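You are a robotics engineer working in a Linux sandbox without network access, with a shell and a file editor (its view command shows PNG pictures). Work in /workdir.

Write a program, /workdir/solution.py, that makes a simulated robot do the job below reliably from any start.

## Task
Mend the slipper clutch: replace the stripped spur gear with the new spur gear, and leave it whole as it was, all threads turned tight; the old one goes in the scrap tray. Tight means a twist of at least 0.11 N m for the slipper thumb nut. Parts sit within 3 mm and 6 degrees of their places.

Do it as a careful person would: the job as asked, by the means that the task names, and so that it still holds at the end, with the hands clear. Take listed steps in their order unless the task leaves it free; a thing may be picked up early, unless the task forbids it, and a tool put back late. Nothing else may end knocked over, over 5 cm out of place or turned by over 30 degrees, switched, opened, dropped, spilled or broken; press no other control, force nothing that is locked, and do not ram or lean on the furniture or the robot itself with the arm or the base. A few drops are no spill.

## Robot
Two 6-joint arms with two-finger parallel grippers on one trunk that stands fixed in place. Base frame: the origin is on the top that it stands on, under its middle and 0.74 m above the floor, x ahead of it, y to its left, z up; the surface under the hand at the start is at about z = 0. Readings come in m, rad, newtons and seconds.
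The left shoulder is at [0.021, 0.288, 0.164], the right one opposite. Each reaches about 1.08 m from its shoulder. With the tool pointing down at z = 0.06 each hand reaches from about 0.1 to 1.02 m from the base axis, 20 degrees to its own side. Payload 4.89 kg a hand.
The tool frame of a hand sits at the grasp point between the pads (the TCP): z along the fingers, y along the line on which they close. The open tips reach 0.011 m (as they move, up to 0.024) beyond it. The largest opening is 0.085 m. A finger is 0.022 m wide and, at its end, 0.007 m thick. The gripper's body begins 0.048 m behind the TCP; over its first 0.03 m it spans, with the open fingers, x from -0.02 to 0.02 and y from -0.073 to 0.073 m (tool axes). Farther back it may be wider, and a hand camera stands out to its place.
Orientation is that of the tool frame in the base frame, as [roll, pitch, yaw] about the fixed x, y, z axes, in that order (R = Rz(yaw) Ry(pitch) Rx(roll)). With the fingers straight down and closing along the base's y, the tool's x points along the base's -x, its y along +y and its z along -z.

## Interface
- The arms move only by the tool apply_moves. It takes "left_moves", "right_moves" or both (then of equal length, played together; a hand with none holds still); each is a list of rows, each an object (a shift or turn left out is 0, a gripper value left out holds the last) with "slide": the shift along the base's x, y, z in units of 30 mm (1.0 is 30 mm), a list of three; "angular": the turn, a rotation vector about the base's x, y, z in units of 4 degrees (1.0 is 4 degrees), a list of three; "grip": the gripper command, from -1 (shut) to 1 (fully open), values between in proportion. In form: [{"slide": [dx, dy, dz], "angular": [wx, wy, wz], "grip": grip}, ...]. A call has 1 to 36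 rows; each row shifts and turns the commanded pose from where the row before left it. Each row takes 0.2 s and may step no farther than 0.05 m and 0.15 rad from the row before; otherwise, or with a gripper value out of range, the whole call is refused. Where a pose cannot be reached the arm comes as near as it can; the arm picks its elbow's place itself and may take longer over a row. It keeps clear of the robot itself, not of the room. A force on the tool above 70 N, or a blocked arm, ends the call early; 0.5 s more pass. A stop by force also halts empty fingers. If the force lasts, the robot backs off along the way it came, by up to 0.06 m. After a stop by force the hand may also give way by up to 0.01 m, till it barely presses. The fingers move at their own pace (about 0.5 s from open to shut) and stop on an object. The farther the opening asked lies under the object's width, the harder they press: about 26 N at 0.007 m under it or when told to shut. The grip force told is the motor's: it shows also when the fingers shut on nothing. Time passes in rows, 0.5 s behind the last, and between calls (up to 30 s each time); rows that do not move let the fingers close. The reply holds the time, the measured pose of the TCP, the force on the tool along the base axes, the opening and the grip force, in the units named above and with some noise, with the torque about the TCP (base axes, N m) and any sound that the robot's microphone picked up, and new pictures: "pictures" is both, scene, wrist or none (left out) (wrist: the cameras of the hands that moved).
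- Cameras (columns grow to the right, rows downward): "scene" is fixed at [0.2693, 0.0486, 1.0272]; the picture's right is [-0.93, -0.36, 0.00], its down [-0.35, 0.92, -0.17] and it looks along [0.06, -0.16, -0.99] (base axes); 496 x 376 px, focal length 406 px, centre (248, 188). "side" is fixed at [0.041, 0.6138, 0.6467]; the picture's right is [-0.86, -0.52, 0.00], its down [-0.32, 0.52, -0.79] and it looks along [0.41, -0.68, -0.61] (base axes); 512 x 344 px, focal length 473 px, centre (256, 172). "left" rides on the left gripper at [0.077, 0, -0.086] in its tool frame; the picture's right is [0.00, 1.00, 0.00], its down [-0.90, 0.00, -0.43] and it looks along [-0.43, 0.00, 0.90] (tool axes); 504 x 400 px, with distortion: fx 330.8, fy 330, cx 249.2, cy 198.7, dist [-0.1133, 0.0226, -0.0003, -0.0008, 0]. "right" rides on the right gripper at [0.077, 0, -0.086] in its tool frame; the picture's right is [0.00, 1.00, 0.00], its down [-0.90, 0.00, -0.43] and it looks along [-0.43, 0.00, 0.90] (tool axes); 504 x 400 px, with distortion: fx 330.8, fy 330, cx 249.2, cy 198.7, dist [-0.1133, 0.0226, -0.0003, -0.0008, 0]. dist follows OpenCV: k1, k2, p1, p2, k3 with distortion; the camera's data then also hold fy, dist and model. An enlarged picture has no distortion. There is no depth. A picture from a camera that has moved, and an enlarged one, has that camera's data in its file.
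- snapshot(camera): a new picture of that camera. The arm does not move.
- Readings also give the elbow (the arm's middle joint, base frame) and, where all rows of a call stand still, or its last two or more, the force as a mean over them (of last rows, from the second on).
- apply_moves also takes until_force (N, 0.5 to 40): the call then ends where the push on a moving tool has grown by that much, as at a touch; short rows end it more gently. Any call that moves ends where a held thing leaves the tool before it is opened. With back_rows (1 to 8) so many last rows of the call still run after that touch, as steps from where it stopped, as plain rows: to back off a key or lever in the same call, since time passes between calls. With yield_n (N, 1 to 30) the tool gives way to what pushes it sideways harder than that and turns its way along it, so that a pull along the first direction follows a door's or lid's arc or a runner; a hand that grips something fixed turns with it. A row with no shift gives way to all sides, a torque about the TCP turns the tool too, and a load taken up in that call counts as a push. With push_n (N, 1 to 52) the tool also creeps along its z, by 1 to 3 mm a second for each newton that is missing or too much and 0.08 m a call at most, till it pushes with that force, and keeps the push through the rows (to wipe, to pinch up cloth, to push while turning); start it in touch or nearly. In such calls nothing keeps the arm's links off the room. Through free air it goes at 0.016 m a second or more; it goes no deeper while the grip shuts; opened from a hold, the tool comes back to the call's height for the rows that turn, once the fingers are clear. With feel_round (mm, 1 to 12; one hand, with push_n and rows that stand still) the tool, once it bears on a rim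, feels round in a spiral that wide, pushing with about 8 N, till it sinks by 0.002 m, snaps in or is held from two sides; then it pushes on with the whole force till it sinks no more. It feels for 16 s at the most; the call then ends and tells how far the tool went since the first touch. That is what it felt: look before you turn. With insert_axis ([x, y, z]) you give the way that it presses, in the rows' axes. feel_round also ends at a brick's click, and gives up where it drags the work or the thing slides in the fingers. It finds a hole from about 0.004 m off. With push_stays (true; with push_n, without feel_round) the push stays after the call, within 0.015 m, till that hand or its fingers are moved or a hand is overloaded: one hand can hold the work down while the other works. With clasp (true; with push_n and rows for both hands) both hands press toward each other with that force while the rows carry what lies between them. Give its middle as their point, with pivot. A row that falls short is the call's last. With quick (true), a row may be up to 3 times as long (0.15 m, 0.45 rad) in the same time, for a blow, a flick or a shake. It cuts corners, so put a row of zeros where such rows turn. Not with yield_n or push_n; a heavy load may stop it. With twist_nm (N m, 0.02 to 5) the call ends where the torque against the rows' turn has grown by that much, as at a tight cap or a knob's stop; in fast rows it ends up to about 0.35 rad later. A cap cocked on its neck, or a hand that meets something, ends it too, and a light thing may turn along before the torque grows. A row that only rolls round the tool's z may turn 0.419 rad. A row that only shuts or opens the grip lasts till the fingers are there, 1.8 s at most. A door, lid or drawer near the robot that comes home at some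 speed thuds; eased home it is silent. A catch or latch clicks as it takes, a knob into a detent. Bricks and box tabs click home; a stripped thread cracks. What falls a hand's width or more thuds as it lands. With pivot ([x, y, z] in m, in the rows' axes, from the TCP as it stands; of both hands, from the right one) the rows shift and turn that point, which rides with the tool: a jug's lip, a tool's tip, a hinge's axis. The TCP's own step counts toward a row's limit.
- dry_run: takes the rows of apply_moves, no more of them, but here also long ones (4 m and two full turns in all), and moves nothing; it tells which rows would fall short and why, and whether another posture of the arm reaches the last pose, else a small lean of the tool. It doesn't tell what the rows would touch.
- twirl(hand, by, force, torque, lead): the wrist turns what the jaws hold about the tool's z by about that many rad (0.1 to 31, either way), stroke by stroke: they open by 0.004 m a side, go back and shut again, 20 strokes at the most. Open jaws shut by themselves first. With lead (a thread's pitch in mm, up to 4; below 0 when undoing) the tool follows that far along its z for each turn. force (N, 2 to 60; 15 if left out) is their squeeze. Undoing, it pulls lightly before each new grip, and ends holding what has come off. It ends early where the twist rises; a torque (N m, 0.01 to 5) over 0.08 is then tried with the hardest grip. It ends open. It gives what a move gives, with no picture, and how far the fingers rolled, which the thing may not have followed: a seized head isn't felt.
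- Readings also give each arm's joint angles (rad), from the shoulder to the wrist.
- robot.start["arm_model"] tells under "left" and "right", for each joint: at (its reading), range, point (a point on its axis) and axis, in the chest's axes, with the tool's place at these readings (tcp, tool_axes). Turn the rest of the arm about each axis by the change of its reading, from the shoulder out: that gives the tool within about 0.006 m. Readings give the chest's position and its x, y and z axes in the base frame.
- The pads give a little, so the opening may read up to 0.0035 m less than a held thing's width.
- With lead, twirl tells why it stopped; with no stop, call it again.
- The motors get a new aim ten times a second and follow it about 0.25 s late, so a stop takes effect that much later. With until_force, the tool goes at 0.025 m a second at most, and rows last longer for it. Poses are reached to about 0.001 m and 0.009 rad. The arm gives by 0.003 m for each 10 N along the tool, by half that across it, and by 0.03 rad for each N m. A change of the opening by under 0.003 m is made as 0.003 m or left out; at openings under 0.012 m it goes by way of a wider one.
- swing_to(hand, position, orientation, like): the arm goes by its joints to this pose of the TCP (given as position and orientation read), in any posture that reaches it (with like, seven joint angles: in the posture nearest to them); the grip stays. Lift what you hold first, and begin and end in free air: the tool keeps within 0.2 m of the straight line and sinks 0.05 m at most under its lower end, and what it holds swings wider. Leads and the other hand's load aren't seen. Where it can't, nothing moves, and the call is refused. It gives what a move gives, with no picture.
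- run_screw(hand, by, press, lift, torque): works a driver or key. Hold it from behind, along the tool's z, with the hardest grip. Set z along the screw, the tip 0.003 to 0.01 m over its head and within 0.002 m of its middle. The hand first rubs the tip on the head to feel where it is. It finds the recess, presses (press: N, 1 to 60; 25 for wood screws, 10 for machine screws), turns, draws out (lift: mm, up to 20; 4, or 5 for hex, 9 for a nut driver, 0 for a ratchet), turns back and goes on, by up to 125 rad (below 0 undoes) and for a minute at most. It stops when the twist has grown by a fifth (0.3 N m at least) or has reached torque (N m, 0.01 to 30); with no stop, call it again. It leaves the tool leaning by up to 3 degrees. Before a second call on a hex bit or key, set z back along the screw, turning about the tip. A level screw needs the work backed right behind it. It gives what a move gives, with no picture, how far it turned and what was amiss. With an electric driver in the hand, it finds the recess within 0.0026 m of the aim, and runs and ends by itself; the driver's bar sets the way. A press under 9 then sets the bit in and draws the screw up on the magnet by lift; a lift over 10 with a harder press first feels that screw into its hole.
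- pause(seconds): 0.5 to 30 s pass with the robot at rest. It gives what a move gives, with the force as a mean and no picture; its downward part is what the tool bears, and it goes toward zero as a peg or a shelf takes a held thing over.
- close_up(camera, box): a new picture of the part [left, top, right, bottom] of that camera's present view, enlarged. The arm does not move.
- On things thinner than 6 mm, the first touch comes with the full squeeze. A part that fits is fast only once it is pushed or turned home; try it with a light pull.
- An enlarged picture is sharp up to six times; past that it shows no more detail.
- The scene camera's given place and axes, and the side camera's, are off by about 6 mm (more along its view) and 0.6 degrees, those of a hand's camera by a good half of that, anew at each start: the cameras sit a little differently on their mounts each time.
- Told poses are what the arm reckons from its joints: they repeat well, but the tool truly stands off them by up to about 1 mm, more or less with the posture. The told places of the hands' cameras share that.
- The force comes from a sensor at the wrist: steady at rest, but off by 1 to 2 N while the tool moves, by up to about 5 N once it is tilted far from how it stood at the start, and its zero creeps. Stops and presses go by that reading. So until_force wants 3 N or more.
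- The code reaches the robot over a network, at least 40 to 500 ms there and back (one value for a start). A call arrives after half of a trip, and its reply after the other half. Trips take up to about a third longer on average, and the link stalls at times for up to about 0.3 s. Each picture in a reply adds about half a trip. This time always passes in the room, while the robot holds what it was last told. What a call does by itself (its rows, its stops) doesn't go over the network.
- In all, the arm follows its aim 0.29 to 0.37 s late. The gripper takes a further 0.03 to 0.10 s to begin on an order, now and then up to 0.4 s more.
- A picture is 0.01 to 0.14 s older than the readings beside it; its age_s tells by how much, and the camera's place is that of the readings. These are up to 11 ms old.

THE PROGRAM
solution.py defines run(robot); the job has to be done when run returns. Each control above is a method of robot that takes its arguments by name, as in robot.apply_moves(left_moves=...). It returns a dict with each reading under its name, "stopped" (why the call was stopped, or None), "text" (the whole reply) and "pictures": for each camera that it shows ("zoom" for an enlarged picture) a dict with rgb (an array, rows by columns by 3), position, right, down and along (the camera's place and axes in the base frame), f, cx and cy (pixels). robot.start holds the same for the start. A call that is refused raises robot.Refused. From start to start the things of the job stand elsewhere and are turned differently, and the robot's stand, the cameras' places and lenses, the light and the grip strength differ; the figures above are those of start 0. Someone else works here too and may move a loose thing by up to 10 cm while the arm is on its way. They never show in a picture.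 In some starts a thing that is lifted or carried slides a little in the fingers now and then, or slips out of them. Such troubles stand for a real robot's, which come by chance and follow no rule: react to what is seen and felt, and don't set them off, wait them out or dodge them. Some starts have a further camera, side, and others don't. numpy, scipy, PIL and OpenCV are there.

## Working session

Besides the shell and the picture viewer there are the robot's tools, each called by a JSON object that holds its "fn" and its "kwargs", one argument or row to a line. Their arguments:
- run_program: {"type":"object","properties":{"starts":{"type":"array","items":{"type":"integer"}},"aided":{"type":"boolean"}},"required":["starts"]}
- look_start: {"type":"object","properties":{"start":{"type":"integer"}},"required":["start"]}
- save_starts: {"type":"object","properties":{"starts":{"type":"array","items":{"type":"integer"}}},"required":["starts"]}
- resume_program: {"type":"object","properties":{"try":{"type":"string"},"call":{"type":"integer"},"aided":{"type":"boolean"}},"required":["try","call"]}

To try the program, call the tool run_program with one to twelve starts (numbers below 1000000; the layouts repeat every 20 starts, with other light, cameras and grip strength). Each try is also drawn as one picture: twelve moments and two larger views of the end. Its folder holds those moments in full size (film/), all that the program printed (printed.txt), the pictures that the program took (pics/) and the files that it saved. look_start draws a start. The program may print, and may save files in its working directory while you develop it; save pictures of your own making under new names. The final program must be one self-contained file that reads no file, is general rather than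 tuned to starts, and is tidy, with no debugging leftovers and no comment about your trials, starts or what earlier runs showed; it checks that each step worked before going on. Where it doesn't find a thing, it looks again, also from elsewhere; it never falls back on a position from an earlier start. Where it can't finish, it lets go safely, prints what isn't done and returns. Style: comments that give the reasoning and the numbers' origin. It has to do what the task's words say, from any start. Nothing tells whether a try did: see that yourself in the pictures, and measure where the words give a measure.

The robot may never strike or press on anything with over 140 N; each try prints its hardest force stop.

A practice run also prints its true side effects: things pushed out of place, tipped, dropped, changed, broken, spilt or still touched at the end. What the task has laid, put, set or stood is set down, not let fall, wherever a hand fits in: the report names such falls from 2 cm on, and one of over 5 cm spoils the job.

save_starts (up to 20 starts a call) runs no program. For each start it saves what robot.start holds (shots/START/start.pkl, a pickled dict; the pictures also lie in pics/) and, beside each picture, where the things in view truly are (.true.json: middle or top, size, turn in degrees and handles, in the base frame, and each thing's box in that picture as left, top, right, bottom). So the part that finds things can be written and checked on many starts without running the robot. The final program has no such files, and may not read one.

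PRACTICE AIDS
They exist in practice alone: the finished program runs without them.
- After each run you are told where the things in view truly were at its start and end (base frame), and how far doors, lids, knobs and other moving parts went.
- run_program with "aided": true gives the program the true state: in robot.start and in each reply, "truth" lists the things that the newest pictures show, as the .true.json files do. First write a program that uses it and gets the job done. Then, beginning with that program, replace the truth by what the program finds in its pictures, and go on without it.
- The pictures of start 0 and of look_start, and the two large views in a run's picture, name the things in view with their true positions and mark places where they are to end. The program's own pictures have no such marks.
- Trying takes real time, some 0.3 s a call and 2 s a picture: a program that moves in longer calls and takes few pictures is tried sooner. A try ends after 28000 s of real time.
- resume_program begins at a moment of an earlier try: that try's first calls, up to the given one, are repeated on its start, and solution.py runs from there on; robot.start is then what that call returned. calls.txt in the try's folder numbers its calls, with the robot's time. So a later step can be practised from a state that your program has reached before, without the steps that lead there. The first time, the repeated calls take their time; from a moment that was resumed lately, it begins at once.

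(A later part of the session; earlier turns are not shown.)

{"fn": "run_program", "kwargs": {
  "starts": [50,51,52,53,54,55,56,57,58,59,60,61],
  "aided": true
}}

```text
start 50: the program ran to its end; ended at 887 s after 390 calls; force stops 0; side effects: none; picture: runs/028_start50/film.png
truly, at the start (base frame, m): new spur gear middle [0.312, 0.117, 0.02], turned -90.0 degrees; slipper plate middle [0.312, -0.018, 0.093], turned -90.0 degrees; slipper spring middle [0.312, -0.018, 0.105], turned -90.0 degrees; slipper thumb nut middle [0.312, -0.018, 0.119], turned -90.0 degrees; stripped spur gear middle [0.312, -0.018, 0.085], turned -90.0 degrees; scrap tray top [0.312, -0.178, 0.013], turned -90.0 degrees; leaflet middle [0.535, 0.083, 0.133], turned -92.0 degrees; scrap tray middle [0.312, -0.178, 0.018], turned -90.0 degrees; clamped gearbox middle [0.304, -0.022, 0.065], turned -90.0 degrees
truly, at the end (base frame, m): new spur gear middle [0.313, -0.018, 0.085], turned -90.0 degrees; slipper plate middle [0.314, -0.018, 0.093], turned -90.0 degrees; slipper spring middle [0.313, -0.017, 0.105], turned -21.0 degrees; slipper thumb nut middle [0.313, -0.017, 0.119], turned 61.0 degrees; stripped spur gear middle [0.313, -0.177, 0.016], turned 157.0 degrees; scrap tray top [0.312, -0.178, 0.013], turned -90.0 degrees; clamped gearbox middle [0.305, -0.021, 0.065], turned -90.0 degrees; leaflet middle [0.535, 0.083, 0.133], turned -92.0 degrees; repair board middle [0.312, -0.018, 0.012], turned -90.0 degrees; scrap tray middle [0.312, -0.178, 0.018], turned -90.0 degrees
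PLAN {'stripped gear': 3, 'spring': 2}
DROP spring at [ 74.  97. 153.] call 105
taking off the spring: the spring slipped out of the fingers
DROP stripped gear at [  -3. -160.   68.] call 193
putting the stripped gear in the tray: the stripped gear slipped out of the fingers
The clutch is mended.
END t=887 calls=390 cpu=24

start 51: the program ran to its end; ended at 1527 s after 859 calls; force stops 0; side effects: none; picture: runs/028_start51/film.png
truly, at the start (base frame, m): new spur gear middle [0.312, 0.217, 0.02], turned -90.0 degrees; slipper plate middle [0.312, 0.082, 0.093], turned -90.0 degrees; slipper thumb nut middle [0.312, 0.082, 0.119], turned -90.0 degrees; stripped spur gear middle [0.312, 0.082, 0.085], turned -90.0 degrees; scrap tray top [0.312, -0.078, 0.013], turned -90.0 degrees; leaflet middle [0.581, 0.149, 0.133], turned -78.0 degrees; scrap tray middle [0.312, -0.078, 0.018], turned -90.0 degrees; clamped gearbox middle [0.304, 0.078, 0.065], turned -90.0 degrees; repair board middle [0.312, 0.082, 0.012], turned -90.0 degrees
truly, at the end (base frame, m): new spur gear middle [0.312, 0.217, 0.02], turned -90.0 degrees; slipper plate middle [0.312, 0.082, 0.094], turned -90.0 degrees; slipper spring middle [0.312, 0.082, 0.105], turned -90.0 degrees; slipper thumb nut middle [0.379, 0.193, 0.016], turned 75.0 degrees; stripped spur gear middle [0.312, 0.082, 0.085], turned -90.0 degrees; scrap tray top [0.312, -0.078, 0.013], turned -90.0 degrees; clamped gearbox middle [0.304, 0.078, 0.065], turned -90.0 degrees; repair board middle [0.312, 0.082, 0.012], turned -90.0 degrees; scrap tray middle [0.312, -0.078, 0.018], turned -90.0 degrees; leaflet middle [0.581, 0.149, 0.133], turned -78.0 degrees
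PLAN {'stripped gear': 1, 'new gear': 1}
taking off the spring: the spring is not where it should be
taking off the spring: the spring is not where it should be
taking off the spring: the spring is not where it should be
taking off the spring: the spring is not where it should be
taking off the spring: the spring is not where it should be
taking off the spring: the spring is not where it should be
taking off the spring: the spring is not where it should be
Not done: taking off the spring; taking off the plate; putting the stripped gear in the tray; fitting the new gear; fitting the plate; fitting the spring; screwing on the thumb nut; tightening the thumb nut; checking the tray
END t=1527 calls=859 cpu=453

start 52: the program ran to its end; ended at 1024 s after 390 calls; force stops 0; side effects: none; picture: runs/028_start52/film.png
truly, at the start (base frame, m): new spur gear middle [0.212, 0.217, 0.02], turned -90.0 degrees; slipper plate middle [0.212, 0.082, 0.093], turned -90.0 degrees; slipper spring middle [0.212, 0.082, 0.105], turned -90.0 degrees; slipper thumb nut middle [0.212, 0.082, 0.119], turned -90.0 degrees; stripped spur gear middle [0.212, 0.082, 0.085], turned -90.0 degrees; scrap tray top [0.212, -0.078, 0.013], turned -90.0 degrees; leaflet middle [0.461, 0.152, 0.133], turned -96.0 degrees; clamped gearbox middle [0.204, 0.078, 0.065], turned -90.0 degrees; scrap tray middle [0.212, -0.078, 0.018], turned -90.0 degrees; repair board middle [0.212, 0.082, 0.012], turned -90.0 degrees
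truly, at the end (base frame, m): new spur gear middle [0.212, 0.082, 0.085], turned -89.0 degrees; slipper plate middle [0.212, 0.083, 0.093], turned -90.0 degrees; slipper spring middle [0.212, 0.081, 0.105], turned -68.0 degrees; slipper thumb nut middle [0.212, 0.082, 0.119], turned 62.0 degrees; stripped spur gear middle [0.211, -0.078, 0.016], turned 27.0 degrees; scrap tray top [0.212, -0.078, 0.013], turned -90.0 degrees; clamped gearbox middle [0.204, 0.078, 0.065], turned -90.0 degrees; leaflet middle [0.461, 0.152, 0.133], turned -96.0 degrees; repair board middle [0.212, 0.082, 0.012], turned -90.0 degrees; scrap tray middle [0.212, -0.078, 0.018], turned -90.0 degrees
PLAN {'stripped gear': 1, 'new gear': 1}
DROP stripped gear at [  0. -37. 175.] call 150
putting the stripped gear in the tray: the stripped gear slipped out of the fingers
DROP new gear at [  0. 108. 179.] call 213
fitting the new gear: the new gear slipped out of the fingers
The clutch is mended.
END t=1024 calls=390 cpu=26

start 53: the program ran to its end; ended at 1052 s after 451 calls; force stops 0; side effects: none; picture: runs/028_start53/film.png
truly, at the start (base frame, m): new spur gear middle [0.262, 0.217, 0.02], turned -90.0 degrees; slipper plate middle [0.262, 0.082, 0.093], turned -90.0 degrees; slipper spring middle [0.262, 0.082, 0.105], turned -90.0 degrees; slipper thumb nut middle [0.262, 0.082, 0.119], turned -90.0 degrees; stripped spur gear middle [0.262, 0.082, 0.085], turned -90.0 degrees; scrap tray top [0.262, -0.078, 0.013], turned -90.0 degrees; leaflet middle [0.537, 0.02, 0.133], turned -99.0 degrees; scrap tray middle [0.262, -0.078, 0.018], turned -90.0 degrees; clamped gearbox middle [0.254, 0.078, 0.065], turned -90.0 degrees; repair board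 middle [0.262, 0.082, 0.012], turned -90.0 degrees
truly, at the end (base frame, m): new spur gear middle [0.262, 0.083, 0.085], turned -90.0 degrees; slipper plate middle [0.261, 0.083, 0.093], turned -90.0 degrees; slipper spring middle [0.261, 0.083, 0.105], turned -69.0 degrees; slipper thumb nut middle [0.261, 0.083, 0.119], turned 59.0 degrees; stripped spur gear middle [0.263, -0.077, 0.016], turned 0.0 degrees; scrap tray top [0.262, -0.077, 0.013], turned -90.0 degrees; clamped gearbox middle [0.253, 0.079, 0.065], turned -90.0 degrees; repair board middle [0.262, 0.082, 0.012], turned -90.0 degrees; leaflet middle [0.537, 0.02, 0.133], turned -99.0 degrees; scrap tray middle [0.262, -0.077, 0.018], turned -90.0 degrees
PLAN {'thumb nut': 2, 'new gear': 3}
DROP thumb nut at [ 70. 109. 118.] call 81
taking off the thumb nut: the thumb nut slipped out of the fingers
DROP new gear at [  0.   1. 134.] call 216
fitting the new gear: the new gear slipped out of the fingers
screwing on the thumb nut: the thumb nut shifted in the fingers
screwing on the thumb nut: the thumb nut shifted in the fingers
The clutch is mended.
END t=1051 calls=451 cpu=47

start 54: the program ran to its end; ended at 1335 s after 581 calls; force stops 0; side effects: none; picture: runs/028_start54/film.png
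truly, at the start (base frame, m): new spur gear middle [0.262, 0.217, 0.02], turned -90.0 degrees; slipper plate middle [0.262, 0.082, 0.093], turned -90.0 degrees; slipper thumb nut middle [0.262, 0.082, 0.119], turned -90.0 degrees; stripped spur gear middle [0.262, 0.082, 0.085], turned -90.0 degrees; scrap tray top [0.262, -0.078, 0.013], turned -90.0 degrees; leaflet middle [0.494, 0.152, 0.133], turned -87.0 degrees; clamped gearbox middle [0.254, 0.078, 0.065], turned -90.0 degrees; scrap tray middle [0.262, -0.078, 0.018], turned -90.0 degrees; repair board middle [0.262, 0.082, 0.012], turned -90.0 degrees
truly, at the end (base frame, m): new spur gear middle [0.263, 0.082, 0.085], turned -90.0 degrees; slipper plate middle [0.263, 0.082, 0.093], turned 44.0 degrees; slipper thumb nut middle [0.262, 0.082, 0.119], turned 56.0 degrees; stripped spur gear middle [0.261, -0.079, 0.016], turned -1.0 degrees; scrap tray top [0.262, -0.079, 0.013], turned -90.0 degrees; clamped gearbox middle [0.254, 0.078, 0.065], turned -90.0 degrees; leaflet middle [0.495, 0.152, 0.133], turned -87.0 degrees; repair board middle [0.262, 0.082, 0.012], turned -90.0 degrees; scrap tray middle [0.262, -0.079, 0.018], turned -90.0 degrees
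PLAN {'spring': 8, 'plate': 5}
DROP plate at [  1.  -0. 158.] call 216
fitting the plate: the plate slipped out of the fingers
fitting the plate: the fingers cannot get at the plate
fitting the plate: the fingers cannot get at the plate
The clutch is mended.
END t=1335 calls=581 cpu=205

start 55: the program ran to its end; ended at 909 s after 391 calls; force stops 0; side effects: none; picture: runs/028_start55/film.png
truly, at the start (base frame, m): new spur gear middle [0.212, 0.217, 0.02], turned -90.0 degrees; slipper plate middle [0.212, 0.082, 0.093], turned -90.0 degrees; slipper thumb nut middle [0.212, 0.082, 0.119], turned -90.0 degrees; stripped spur gear middle [0.212, 0.082, 0.085], turned -90.0 degrees; scrap tray top [0.212, -0.078, 0.013], turned -90.0 degrees; leaflet middle [0.464, 0.134, 0.133], turned -88.0 degrees
truly, at the end (base frame, m): new spur gear middle [0.211, 0.082, 0.085], turned -91.0 degrees; slipper plate middle [0.211, 0.082, 0.093], turned -92.0 degrees; slipper thumb nut middle [0.211, 0.083, 0.119], turned 51.0 degrees; stripped spur gear middle [0.21, -0.078, 0.016], turned 2.0 degrees; scrap tray top [0.212, -0.078, 0.013], turned -90.0 degrees; clamped gearbox middle [0.203, 0.079, 0.065], turned -91.0 degrees; leaflet middle [0.464, 0.134, 0.133], turned -88.0 degrees; repair board middle [0.212, 0.082, 0.012], turned -90.0 degrees; scrap tray middle [0.212, -0.078, 0.018], turned -90.0 degrees
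PLAN {'new gear': 1, 'plate': 2}
DROP plate at [ 64. -95. 106.] call 134
taking off the plate: the plate slipped out of the fingers
DROP new gear at [ -1.  90. 185.] call 223
fitting the new gear: the new gear slipped out of the fingers
The clutch is mended.
END t=908 calls=391 cpu=28

start 56: the program ran to its end; ended at 896 s after 370 calls; force stops 0; side effects: spur old was dropped, not set down; picture: runs/028_start56/film.png
truly, at the start (base frame, m): new spur gear middle [0.262, 0.067, 0.02], turned -90.0 degrees; slipper plate middle [0.262, -0.068, 0.093], turned -90.0 degrees; slipper spring middle [0.262, -0.068, 0.105], turned -90.0 degrees; slipper thumb nut middle [0.262, -0.068, 0.119], turned -90.0 degrees; stripped spur gear middle [0.262, -0.068, 0.085], turned -90.0 degrees; scrap tray top [0.262, -0.228, 0.013], turned -90.0 degrees; leaflet middle [0.491, -0.194, 0.133], turned -93.0 degrees; clamped gearbox middle [0.254, -0.072, 0.065], turned -90.0 degrees; repair board middle [0.262, -0.068, 0.012], turned -90.0 degrees
truly, at the end (base frame, m): new spur gear middle [0.262, -0.067, 0.085], turned -90.0 degrees; slipper plate middle [0.262, -0.068, 0.093], turned -91.0 degrees; slipper spring middle [0.262, -0.068, 0.105], turned -90.0 degrees; slipper thumb nut middle [0.262, -0.067, 0.119], turned 53.0 degrees; stripped spur gear middle [0.261, -0.234, 0.016], turned 0.0 degrees; scrap tray top [0.262, -0.228, 0.013], turned -90.0 degrees; clamped gearbox middle [0.254, -0.071, 0.065], turned -90.0 degrees; leaflet middle [0.491, -0.194, 0.133], turned -93.0 degrees; repair board middle [0.262, -0.068, 0.012], turned -90.0 degrees; scrap tray middle [0.262, -0.228, 0.018], turned -90.0 degrees
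PLAN {'thumb nut': 2, 'stripped gear': 2}
DROP thumb nut at [ 69. 110. 114.] call 86
taking off the thumb nut: the thumb nut slipped out of the fingers
DROP stripped gear at [  -2. -160.  131.] call 188
putting the stripped gear in the tray: the stripped gear slipped out of the fingers
The clutch is mended.
END t=896 calls=370 cpu=40

start 57: the program ran to its end; ended at 989 s after 442 calls; force stops 0; side effects: none; picture: runs/028_start57/film.png
truly, at the start (base frame, m): new spur gear middle [0.312, 0.167, 0.02], turned -90.0 degrees; slipper plate middle [0.312, 0.032, 0.093], turned -90.0 degrees; slipper spring middle [0.312, 0.032, 0.105], turned -90.0 degrees; slipper thumb nut middle [0.312, 0.032, 0.119], turned -90.0 degrees; stripped spur gear middle [0.312, 0.032, 0.085], turned -90.0 degrees; scrap tray top [0.312, -0.128, 0.013], turned -90.0 degrees; leaflet middle [0.536, 0.016, 0.133], turned -93.0 degrees; scrap tray middle [0.312, -0.128, 0.018], turned -90.0 degrees; clamped gearbox middle [0.304, 0.028, 0.065], turned -90.0 degrees; repair board middle [0.312, 0.032, 0.012], turned -90.0 degrees
truly, at the end (base frame, m): new spur gear middle [0.312, 0.032, 0.085], turned -163.0 degrees; slipper plate middle [0.311, 0.032, 0.093], turned -91.0 degrees; slipper spring middle [0.311, 0.031, 0.105], turned -45.0 degrees; slipper thumb nut middle [0.311, 0.032, 0.119], turned 56.0 degrees; stripped spur gear middle [0.311, -0.127, 0.016], turned 0.0 degrees; scrap tray top [0.312, -0.127, 0.013], turned -90.0 degrees; leaflet middle [0.536, 0.016, 0.133], turned -93.0 degrees; clamped gearbox middle [0.303, 0.028, 0.065], turned -90.0 degrees; repair board middle [0.312, 0.032, 0.012], turned -90.0 degrees; scrap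 tray middle [0.312, -0.127, 0.018], turned -90.0 degrees
PLAN {'new gear': 1, 'plate': 5}
DROP new gear at [  0.  25. 202.] call 167
fitting the new gear: the new gear slipped out of the fingers
DROP plate at [  0.   1. 162.] call 231
fitting the plate: the plate slipped out of the fingers
fitting the spring: the spring is not where it should be
The clutch is mended.
END t=989 calls=442 cpu=53

start 58: the program ran to its end; ended at 1073 s after 478 calls; force stops 0; side effects: none; picture: runs/028_start58/film.png
truly, at the start (base frame, m): new spur gear middle [0.312, 0.067, 0.02], turned -90.0 degrees; slipper plate middle [0.312, -0.068, 0.093], turned -90.0 degrees; slipper thumb nut middle [0.312, -0.068, 0.119], turned -90.0 degrees; stripped spur gear middle [0.312, -0.068, 0.085], turned -90.0 degrees; scrap tray top [0.312, -0.228, 0.013], turned -90.0 degrees; leaflet middle [0.592, -0.091, 0.133], turned -97.0 degrees; clamped gearbox middle [0.304, -0.072, 0.065], turned -90.0 degrees; repair board middle [0.312, -0.068, 0.012], turned -90.0 degrees
truly, at the end (base frame, m): new spur gear middle [0.311, -0.067, 0.085], turned -90.0 degrees; slipper plate middle [0.312, -0.067, 0.093], turned -91.0 degrees; slipper thumb nut middle [0.311, -0.067, 0.119], turned 61.0 degrees; stripped spur gear middle [0.313, -0.228, 0.016], turned 0.0 degrees; scrap tray top [0.312, -0.227, 0.013], turned -90.0 degrees; clamped gearbox middle [0.303, -0.071, 0.065], turned -90.0 degrees; repair board middle [0.312, -0.068, 0.012], turned -90.0 degrees; leaflet middle [0.592, -0.091, 0.133], turned -97.0 degrees; scrap tray middle [0.312, -0.227, 0.018], turned -90.0 degrees
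PLAN {'thumb nut': 3, 'spring': 2}
DROP spring at [-74.  96. 135.] call 109
taking off the spring: the spring slipped out of the fingers
DROP thumb nut at [ 70. 110. 145.] call 305
screwing on the thumb nut: the thumb nut slipped out of the fingers
screwing on the thumb nut: the thumb nut shifted in the fingers
screwing on the thumb nut: the thumb nut shifted in the fingers
screwing on the thumb nut: the thumb nut shifted in the fingers
The clutch is mended.
END t=1073 calls=478 cpu=28

start 59: the program ran to its end; ended at 968 s after 419 calls; force stops 0; side effects: none; picture: runs/028_start59/film.png
truly, at the start (base frame, m): new spur gear middle [0.212, 0.217, 0.02], turned -90.0 degrees; slipper plate middle [0.212, 0.082, 0.093], turned -90.0 degrees; slipper thumb nut middle [0.212, 0.082, 0.119], turned -90.0 degrees; stripped spur gear middle [0.212, 0.082, 0.085], turned -90.0 degrees; scrap tray top [0.212, -0.078, 0.013], turned -90.0 degrees; leaflet middle [0.48, 0.048, 0.133], turned -90.0 degrees
truly, at the end (base frame, m): new spur gear middle [0.211, 0.083, 0.085], turned -90.0 degrees; slipper plate middle [0.211, 0.083, 0.093], turned -91.0 degrees; slipper thumb nut middle [0.211, 0.083, 0.119], turned 60.0 degrees; stripped spur gear middle [0.211, -0.081, 0.016], turned 156.0 degrees; scrap tray top [0.212, -0.081, 0.013], turned -91.0 degrees; clamped gearbox middle [0.203, 0.079, 0.065], turned -90.0 degrees; leaflet middle [0.48, 0.048, 0.133], turned -90.0 degrees; repair board middle [0.212, 0.082, 0.012], turned -90.0 degrees; scrap tray middle [0.212, -0.081, 0.018], turned -91.0 degrees
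PLAN {'new gear': 3, 'stripped gear': 3}
DROP stripped gear at [  -2. -159.   64.] call 149
putting the stripped gear in the tray: the stripped gear slipped out of the fingers
DROP new gear at [  1.  -0. 132.] call 220
fitting the new gear: the new gear slipped out of the fingers
screwing on the thumb nut: the thumb nut is not where it should be
The clutch is mended.
END t=968 calls=419 cpu=48

start 60: the program ran to its end; ended at 1068 s after 467 calls; force stops 0; side effects: none; picture: runs/028_start60/film.png
truly, at the start (base frame, m): new spur gear middle [0.262, 0.117, 0.02], turned -90.0 degrees; slipper plate middle [0.262, -0.018, 0.093], turned -90.0 degrees; slipper thumb nut middle [0.262, -0.018, 0.119], turned -90.0 degrees; stripped spur gear middle [0.262, -0.018, 0.085], turned -90.0 degrees; scrap tray top [0.262, -0.178, 0.013], turned -90.0 degrees; leaflet middle [0.517, 0.057, 0.133], turned -88.0 degrees
truly, at the end (base frame, m): new spur gear middle [0.261, -0.018, 0.085], turned -91.0 degrees; slipper plate middle [0.262, -0.018, 0.093], turned -100.0 degrees; slipper thumb nut middle [0.262, -0.017, 0.119], turned 55.0 degrees; stripped spur gear middle [0.261, -0.178, 0.016], turned -1.0 degrees; scrap tray top [0.262, -0.178, 0.013], turned -90.0 degrees; clamped gearbox middle [0.254, -0.021, 0.065], turned -90.0 degrees; leaflet middle [0.517, 0.057, 0.133], turned -88.0 degrees; repair board middle [0.262, -0.018, 0.012], turned -90.0 degrees; scrap tray middle [0.262, -0.178, 0.018], turned -90.0 degrees
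PLAN {'new gear': 2, 'thumb nut': 2}
DROP thumb nut at [-70. 107.  84.] call 86
taking off the thumb nut: the thumb nut slipped out of the fingers
taking off the plate: the plate slipped out of the fingers
taking off the plate: the plate slipped out of the fingers
DROP new gear at [  0.   1. 160.] call 287
fitting the new gear: the new gear slipped out of the fingers
The clutch is mended.
END t=1068 calls=467 cpu=99

start 61: the program ran to its end; ended at 900 s after 382 calls; force stops 0; side effects: none; picture: runs/028_start61/film.png
truly, at the start (base frame, m): new spur gear middle [0.212, 0.117, 0.02], turned -90.0 degrees; slipper plate middle [0.212, -0.018, 0.093], turned -90.0 degrees; slipper thumb nut middle [0.212, -0.018, 0.119], turned -90.0 degrees; stripped spur gear middle [0.212, -0.018, 0.085], turned -90.0 degrees; scrap tray top [0.212, -0.178, 0.013], turned -90.0 degrees; leaflet middle [0.473, -0.026, 0.133], turned -96.0 degrees; clamped gearbox middle [0.204, -0.022, 0.065], turned -90.0 degrees
truly, at the end (base frame, m): new spur gear middle [0.212, -0.018, 0.085], turned -90.0 degrees; slipper plate middle [0.212, -0.017, 0.093], turned -100.0 degrees; slipper thumb nut middle [0.212, -0.017, 0.119], turned 56.0 degrees; stripped spur gear middle [0.213, -0.182, 0.016], turned -179.0 degrees; scrap tray top [0.212, -0.182, 0.013], turned -90.0 degrees; clamped gearbox middle [0.204, -0.021, 0.065], turned -90.0 degrees; leaflet middle [0.473, -0.026, 0.133], turned -96.0 degrees; repair board middle [0.212, -0.018, 0.012], turned -90.0 degrees; scrap tray middle [0.212, -0.182, 0.018], turned -90.0 degrees
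PLAN {'stripped gear': 3, 'spring': 3}
DROP stripped gear at [  -0. -160.   49.] call 155
putting the stripped gear in the tray: the stripped gear slipped out of the fingers
DROP spring at [ 75. -35.  75.] call 276
fitting the spring: the spring slipped out of the fingers
The clutch is mended.
END t=900 calls=382 cpu=25
```

```bash
cd /workdir && cut -c1-200 runs/028_start51/out.txt | sed -n 1,110p; echo ======; grep -v colour runs/028_start56/out.txt | sed -n '/DROP stripped/,+25p' | cut -c1-200
```

```text
PLAN {'stripped gear': 1, 'new gear': 1}
  find_tray #38 t=43  -> [  -1.7 -160.2   27. ] tilt 0 yaw -0 sc 0.84
  identify #42 t=46 new gear -> None
  identify #43 t=46 new gear -> [ -1.3 132.8  23.2] tilt 11 yaw -18 sc 0.28 | err [-1.9 -2.2  3.2] tilt 0
  identify #44 t=46 new gear -> None
  identify #45 t=46 new gear -> None
  identify #46 t=46 new gear -> None
  identify #47 t=46 new gear -> None
    colour new_gear 0.87 [159.0, 177.0, 181.0] [-0.1, -0.02]
  measure #58 t=77 new gear -> [ -0.2 135.1  18.5] tilt 0 yaw -18 sc 0.69 | err [-0.8  0.1 -1.5] tilt 0
  plan_grasp #59 t=77 thumb nut -> [  0.    0.  138.3] tilt 180 yaw 90 sc 0.00 0.0380
    colour thumb_nut 0.94 [107.0, 83.0, 30.0] [0.23, 0.9]
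  see #64 t=84 thumb nut -> [ -0.3  -0.1 119. ] tilt 0 yaw 0 sc 0.63 | err [-1.  -0.1  0. ] tilt 0
    colour thumb_nut 0.94 [102.0, 79.0, 27.0] [0.23, 0.9]
  see #66 t=88 thumb nut -> [ -0.1  -0.3 119. ] tilt 0 yaw 0 sc 0.73 | err [-0.8 -0.3  0. ] tilt 0
   twirl #70 t=157 -16.232 [0.3118, 0.0821, 0.1404] [0.9, 0.9, 0.0] [-0.11, 0.14, -0.01] None 
  centre_on_nut #73 t=159  -> 0.0033
   twirl #74 t=233 -15.708 [0.3114, 0.0822, 0.1428] [-0.3, 0.9, 0.0] [-0.12, -0.03, 0.01] None 
  centre_on_nut #81 t=240  -> 0.0052
   twirl #82 t=271 -6.283 [0.3116, 0.0823, 0.1489] [0.4, 0.1, -0.6] [-0.02, 0.05, -0.02] it has come off its thread and is still held 
  set_down #92 t=293 [ 68.4 110.5  35.3] tilt 180 yaw 90 sc 0.00 -> [ 67.9 110.8  16.8] tilt 0 yaw 151 sc 0.00
    colour thumb_nut 1.00 [91.0, 69.0, 23.0] [0.23, 0.92]
  see #93 t=293 thumb nut -> [ 67.  110.5  16. ] tilt 0 yaw 0 sc 0.67 | err [-0.7 -0.5  0. ] tilt 0
  plan_grasp #94 t=293 spring -> [  0.    0.  123.3] tilt 180 yaw 90 sc 0.00 0.0280
    colour spring 0.21 [88.0, 95.0, 96.0] [-0.09, -0.02]
  see #100 t=300 spring -> None
taking off the spring: the spring is not where it should be
  identify #105 t=306 spring -> [68.8 95.2 16.8] tilt 79 yaw 97 sc 0.41 | err [ 68.1  95.2 -88.2] tilt 0
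  identify #106 t=306 spring -> [ 50.6 101.   11.8] tilt 77 yaw 5 sc 0.40 | err [ 49.9 101.  -93.2] tilt 0
  identify #107 t=306 spring -> None
    colour spring 0.12 [89.0, 71.5, 72.5] [0.33, -0.01]
  identify #108 t=306 spring -> None
  identify #109 t=306 spring -> [-50.9  12.1  50.3] tilt 88 yaw 91 sc 0.52 | err [-51.5  12.1 -54.7] tilt 0
  identify #110 t=306 spring -> [ 13.8 -20.7  89. ] tilt 83 yaw -2 sc 0.50 | err [ 13.1 -20.8 -16. ] tilt 0
  measure #121 t=325 spring -> None
  measure #131 t=343 spring -> None
  measure #141 t=360 spring -> None
  identify #144 t=372 spring -> [72.4 99.6 14.1] tilt 57 yaw 121 sc 0.38 | err [ 71.8  99.6 -90.9] tilt 0
  identify #145 t=372 spring -> [65.7 98.6 10. ] tilt 76 yaw 87 sc 0.31 | err [ 65.   98.6 -95. ] tilt 0
  identify #146 t=372 spring -> [-49.3  11.8  49.4] tilt 87 yaw 91 sc 0.53 | err [-50.   11.8 -55.6] tilt 0
  identify #147 t=372 spring -> [-19.  -75.5  20.9] tilt 100 yaw -90 sc 0.51 | err [-19.7 -75.5 -84.1] tilt 0
  identify #148 t=372 spring -> [-34.6 -76.7  13.5] tilt 100 yaw -90 sc 0.50 | err [-35.3 -76.7 -91.5] tilt 0
    colour spring 0.29 [108.0, 81.5, 82.5] [0.15, -0.02]
  identify #149 t=372 spring -> [  1.5  -0.  127.1] tilt 9 yaw 0 sc 0.78 | err [ 0.9 -0.1 22.1] tilt 0
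  measure #160 t=389 spring -> [  1.    0.3 107.3] tilt 0 yaw -1 sc 0.47 | err [0.3 0.3 2.3] tilt 0
  measure #170 t=408 spring -> None
  measure #180 t=427 spring -> [-17.  -74.6 -11.4] tilt 89 yaw 90 sc 0.36 | err [ -17.7  -74.6 -116.4] tilt 0
  identify #183 t=438 spring -> [67.1 98.2 14.3] tilt 88 yaw 56 sc 0.32 | err [ 66.4  98.2 -90.7] tilt 0
  identify #184 t=438 spring -> [ 11.8 -24.5  96.3] tilt 82 yaw -2 sc 0.53 | err [ 11.1 -24.5  -8.7] tilt 0
  identify #185 t=438 spring -> [ 50.2 103.1   9.8] tilt 80 yaw 5 sc 0.41 | err [ 49.5 103.1 -95.2] tilt 0
  identify #186 t=438 spring -> [-19.6  19.1  95.6] tilt 92 yaw -178 sc 0.53 | err [-20.3  19.1  -9.4] tilt 0
  identify #187 t=438 spring -> [  7.4 -34.2  95.5] tilt 65 yaw -63 sc 0.48 | err [  6.7 -34.2  -9.5] tilt 0
  identify #188 t=438 spring -> [-15.3 115.6  20.4] tilt 90 yaw -168 sc 0.38 | err [-16.  115.5 -84.6] tilt 0
  measure #199 t=458 spring -> None
  measure #209 t=475 spring -> None
  measure #219 t=493 spring -> None
  identify #222 t=503 spring -> [67.1 99.6  7.3] tilt 71 yaw 58 sc 0.38 | err [ 66.4  99.6 -97.7] tilt 0
  identify #223 t=503 spring -> [ 10.6 -38.7  95.1] tilt 73 yaw -0 sc 0.51 | err [  9.9 -38.7  -9.9] tilt 0
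  identify #224 t=503 spring -> [-52.   11.1  41.6] tilt 87 yaw 87 sc 0.53 | err [-52.7  11.1 -63.4] tilt 0
    colour spring 0.24 [79.0, 80.0, 81.0] [-0.07, -0.02]
  identify #225 t=503 spring -> [ -3.6  -0.2 117.3] tilt 26 yaw -180 sc 0.70 | err [-4.3 -0.2 12.3] tilt 0
  measure #236 t=519 spring -> None
   SHORT #239 [259.3  93.1 175. ] [ 0. -0.  0.] off [-0.2  0.5 -1.9] [-0.   0.1 -0.2] [ 0.7 -0.2  0.   2.2  2.   1.6  0.7]
  measure #246 t=537 spring -> None
  identify #249 t=548 spring -> [65.5 99.6 12.1] tilt 59 yaw 59 sc 0.43 | err [ 64.8  99.6 -92.9] tilt 0
  identify #250 t=548 spring -> [48.8 99.6 19. ] tilt 76 yaw 3 sc 0.39 | err [ 48.2  99.6 -86. ] tilt 0
  identify #251 t=548 spring -> [ 14.1 -22.5  91.8] tilt 83 yaw -1 sc 0.47 | err [ 13.4 -22.5 -13.2] tilt 0
  identify #252 t=548 spring -> [-49.7   8.4  49.8] tilt 70 yaw 49 sc 0.52 | err [-50.4   8.4 -55.2] tilt 0
  identify #253 t=548 spring -> [74.3 98.7 13.9] tilt 33 yaw -120 sc 0.46 | err [ 73.6  98.6 -91.1] tilt 0
  identify #254 t=548 spring -> [-19.3 -11.8  94. ] tilt 85 yaw 7 sc 0.40 | err [-19.9 -11.9 -11. ] tilt 0
  measure #265 t=568 spring -> None
  measure #275 t=585 spring -> None
  measure #285 t=603 spring -> None
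  plan_grasp #286 t=603 spring -> [  1.    0.3 125.6] tilt 180 yaw 67 sc 0.00 0.0280
    colour spring 0.33 [77.0, 84.0, 83.0] [-0.09, 0.0]
  see #291 t=614 spring -> [  0.3   1.4 107.3] tilt 0 yaw -1 sc 0.78 | err [-0.4  1.4  2.3] tilt 0
    colour spring 0.12 [57.0, 48.0, 49.0] [-0.09, -0.02]
  see #293 t=618 spring -> None
taking off the spring: the spring is not where it should be
  identify #298 t=624 spring -> [68.3 94.2 18.7] tilt 79 yaw 97 sc 0.39 | err [ 67.6  94.2 -86.3] tilt 0
    colour spring 0.08 [86.0, 73.0, 75.0] [0.34, -0.01]
  identify #299 t=624 spring -> None
  identify #300 t=624 spring -> [-50.8  11.8  51.1] tilt 88 yaw 91 sc 0.51 | err [-51.5  11.8 -53.9] tilt 0
  identify #301 t=624 spring -> [76.4 98.3  9.3] tilt 84 yaw 128 sc 0.40 | err [ 75.7  98.3 -95.7] tilt 0
  identify #302 t=624 spring -> [-17.5 -24.3 101.1] tilt 91 yaw -178 sc 0.45 | err [-18.2 -24.3  -3.9] tilt 0
  identify #303 t=624 spring -> [ 13.  -26.1  92.2] tilt 82 yaw -1 sc 0.54 | err [ 12.3 -26.2 -12.8] tilt 0
  measure #314 t=644 spring -> None
   SHORT #317 [293.8  57.7 175. ] [ 0. -0.  0.] off [ 1.4 -1.8  0.9] [-0.4  0.2 -0.2] [ 0.7 -0.1  0.   2.1  2.   1.6  0.7]
  measure #324 t=662 spring -> None
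  measure #334 t=679 spring -> None
  identify #337 t=690 spring -> [69.6 96.6  9.4] tilt 78 yaw 125 sc 0.35 | err [ 68.9  96.6 -95.6] tilt 0
  identify #338 t=690 spring -> [ 72.8 100.7  11.9] tilt 56 yaw 120 sc 0.38 | err [ 72.1 100.7 -93.1] tilt 0
    colour spring 0.24 [95.0, 81.0, 76.0] [0.29, 0.0]
  identify #339 t=690 spring -> None
  identify #340 t=690 spring -> [-50.   12.2  45.2] tilt 87 yaw 91 sc 0.52 | err [-50.7  12.2 -59.8] tilt 0
  identify #341 t=690 spring -> [-10.4 111.5  21.7] tilt 85 yaw 44 sc 0.43 | err [-11.  111.5 -83.3] tilt 0
  identify #342 t=690 spring -> [ 49.3 109.9  20.2] tilt 89 yaw -1 sc 0.37 | err [ 48.6 109.9 -84.8] tilt 0
  measure #353 t=709 spring -> None
  measure #363 t=726 spring -> None
  measure #373 t=744 spring -> None
   SHORT #374 [349.7 201.6 310. ] [ 0.  11.5 -0.2] off [0.2 2.  0.2] [-0.  -0.1 -0. ] [ 0.2 -0.3  0.   1.9  1.4  1.5  0.2]
  identify #376 t=756 spring -> [69.7 99.6 22.2] tilt 28 yaw -180 sc 0.32 | err [ 69.1  99.6 -82.8] tilt 0
  identify #377 t=756 spring -> [ 59.9 104.5  15.9] tilt 79 yaw 2 sc 0.42 | err [ 59.3 104.5 -89.1] tilt 0
  identify #378 t=756 spring -> [ 11.4 -20.6 101. ] tilt 82 yaw -2 sc 0.52 | err [ 10.7 -20.7  -4. ] tilt 0
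  identify #379 t=756 spring -> [-19.6  19.7  97.1] tilt 92 yaw -179 sc 0.54 | err [-20.3  19.7  -7.9] tilt 0
  identify #380 t=756 spring -> [-50.6  18.2  54.9] tilt 105 yaw -92 sc 0.47 | err [-51.3  18.2 -50.1] tilt 0
  identify #381 t=756 spring -> [ -9.5 112.1  12. ] tilt 91 yaw -131 sc 0.48 | err [-10.2 112.1 -93. ] tilt 0
  measure #392 t=774 spring -> None
  measure #402 t=792 spring -> None
  measure #412 t=810 spring -> None
======
DROP stripped gear at [  -2. -160.  131.] call 188
   apply_moves #189 t=444  [0.2598, -0.2275, 0.1311] [-0.4, 0.3, 0.2] [-0.04, -0.06, 0.01] None ['heard: thud']
putting the stripped gear in the tray: the stripped gear slipped out of the fingers
  identify #195 t=451 stripped gear -> [  -1.7 -166.2   16.9] tilt 0 yaw -0 sc 0.69 | err [-1.4 -0.1  0.9] tilt 0
  measure #206 t=464 stripped gear -> [  -1.7 -166.1   16. ] tilt 0 yaw -0 sc 0.61 | err [-1.4  0.1  0. ] tilt 0
  find_tray #210 t=487  -> [  -0.2 -160.1   27. ] tilt 0 yaw -0 sc 0.85
  scrapped #211 t=487  -> True
  plan_grasp #212 t=487 new gear -> [ -0.  135.1  36.3] tilt 180 yaw 90 sc 0.00 0.0650
  see #218 t=501 new gear -> [  0.3 134.9  19.9] tilt 0 yaw 18 sc 0.75 | err [-0.3  0.1 -0.1] tilt 0
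  see #220 t=505 new gear -> [  0.2 134.8  19.9] tilt 0 yaw 18 sc 0.73 | err [-0.4 -0.  -0.1] tilt 0
   SHORT #225 [261.5  67.3 175. ] [ -0.    0.4 -89.9] off [-0.7 -0.5 -2.4] [0. 0. 0.] [ 0.7 -0.2  0.   2.2  2.   1.6 -0.9]
  see #228 t=522 hub -> [-0.5  0.  79. ] tilt 0 yaw 0 sc 0.65
  see #230 t=524 new gear -> [  0.1  -0.6 131.3] tilt 0 yaw 18 sc 0.68 | err [-1.  -0.4  0.3] tilt 0
  see #240 t=543 new gear -> [-0.   0.9 85. ] tilt 0 yaw -18 sc 0.65 | err [-1.1  0.   0. ] tilt 0
  plan_grasp #241 t=543 plate -> [ 66.8 185.1  33.5] tilt 180 yaw 90 sc 0.00 0.0460
  see #246 t=553 plate -> [ 67.1 185.3  13.5] tilt 0 yaw 0 sc 0.79 | err [-0.1 -0.6 -0.5] tilt 0
  see #248 t=557 plate -> [ 67.  185.6  13.5] tilt 0 yaw 0 sc 0.73 | err [-0.1 -0.2 -0.5] tilt 0
   SHORT #255 [328.3 117.5 175. ] [ -0.   -0.  -89.9] off [ 0.  -0.6  2. ] [-0.  -0.1  0.1] [ 0.5 -0.2  0.   2.2  2.   1.6 -1.1]
  see #258 t=576 new gear -> [-0.   0.6 85. ] tilt 0 yaw 18 sc 0.67 | err [-1.1 -0.2  0. ] tilt 0
  see #260 t=578 plate -> [  0.1  -1.4 131.1] tilt 0 yaw -0 sc 0.66 | err [-1.  -0.6 -0.9] tilt 0
   apply_moves #267 t=595  [0.2617, -0.0684, 0.1142] [-0.8, -0.2, 0.9] [0.0, -0.1, 0.01] stopped in row 3 (left hand): it sank and bears again, or is held from 
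  see #271 t=598 plate -> [ 0.7 -0.6 93.5] tilt 0 yaw 0 sc 0.75 | err [-0.4  0.1 -0.5] tilt 0
  plan_grasp #272 t=598 spring -> [ 75.3 -33.7  34.3] tilt 180 yaw -180 sc 0.00 0.0280
  see #277 t=609 spring -> [ 75.2 -33.7  16. ] tilt 0 yaw 0 sc 0.81 | err [0.1 0.  0. ] tilt 0
  see #279 t=613 spring -> [ 75.  -33.4  16. ] tilt 0 yaw 0 sc 0.70 | err [-0.1  0.3  0. ] tilt 0
  see #288 t=632 plate -> [ 0.4 -0.4 93.5] tilt 0 yaw 0 sc 0.72 | err [-0.7  0.3 -0.5] tilt 0
```

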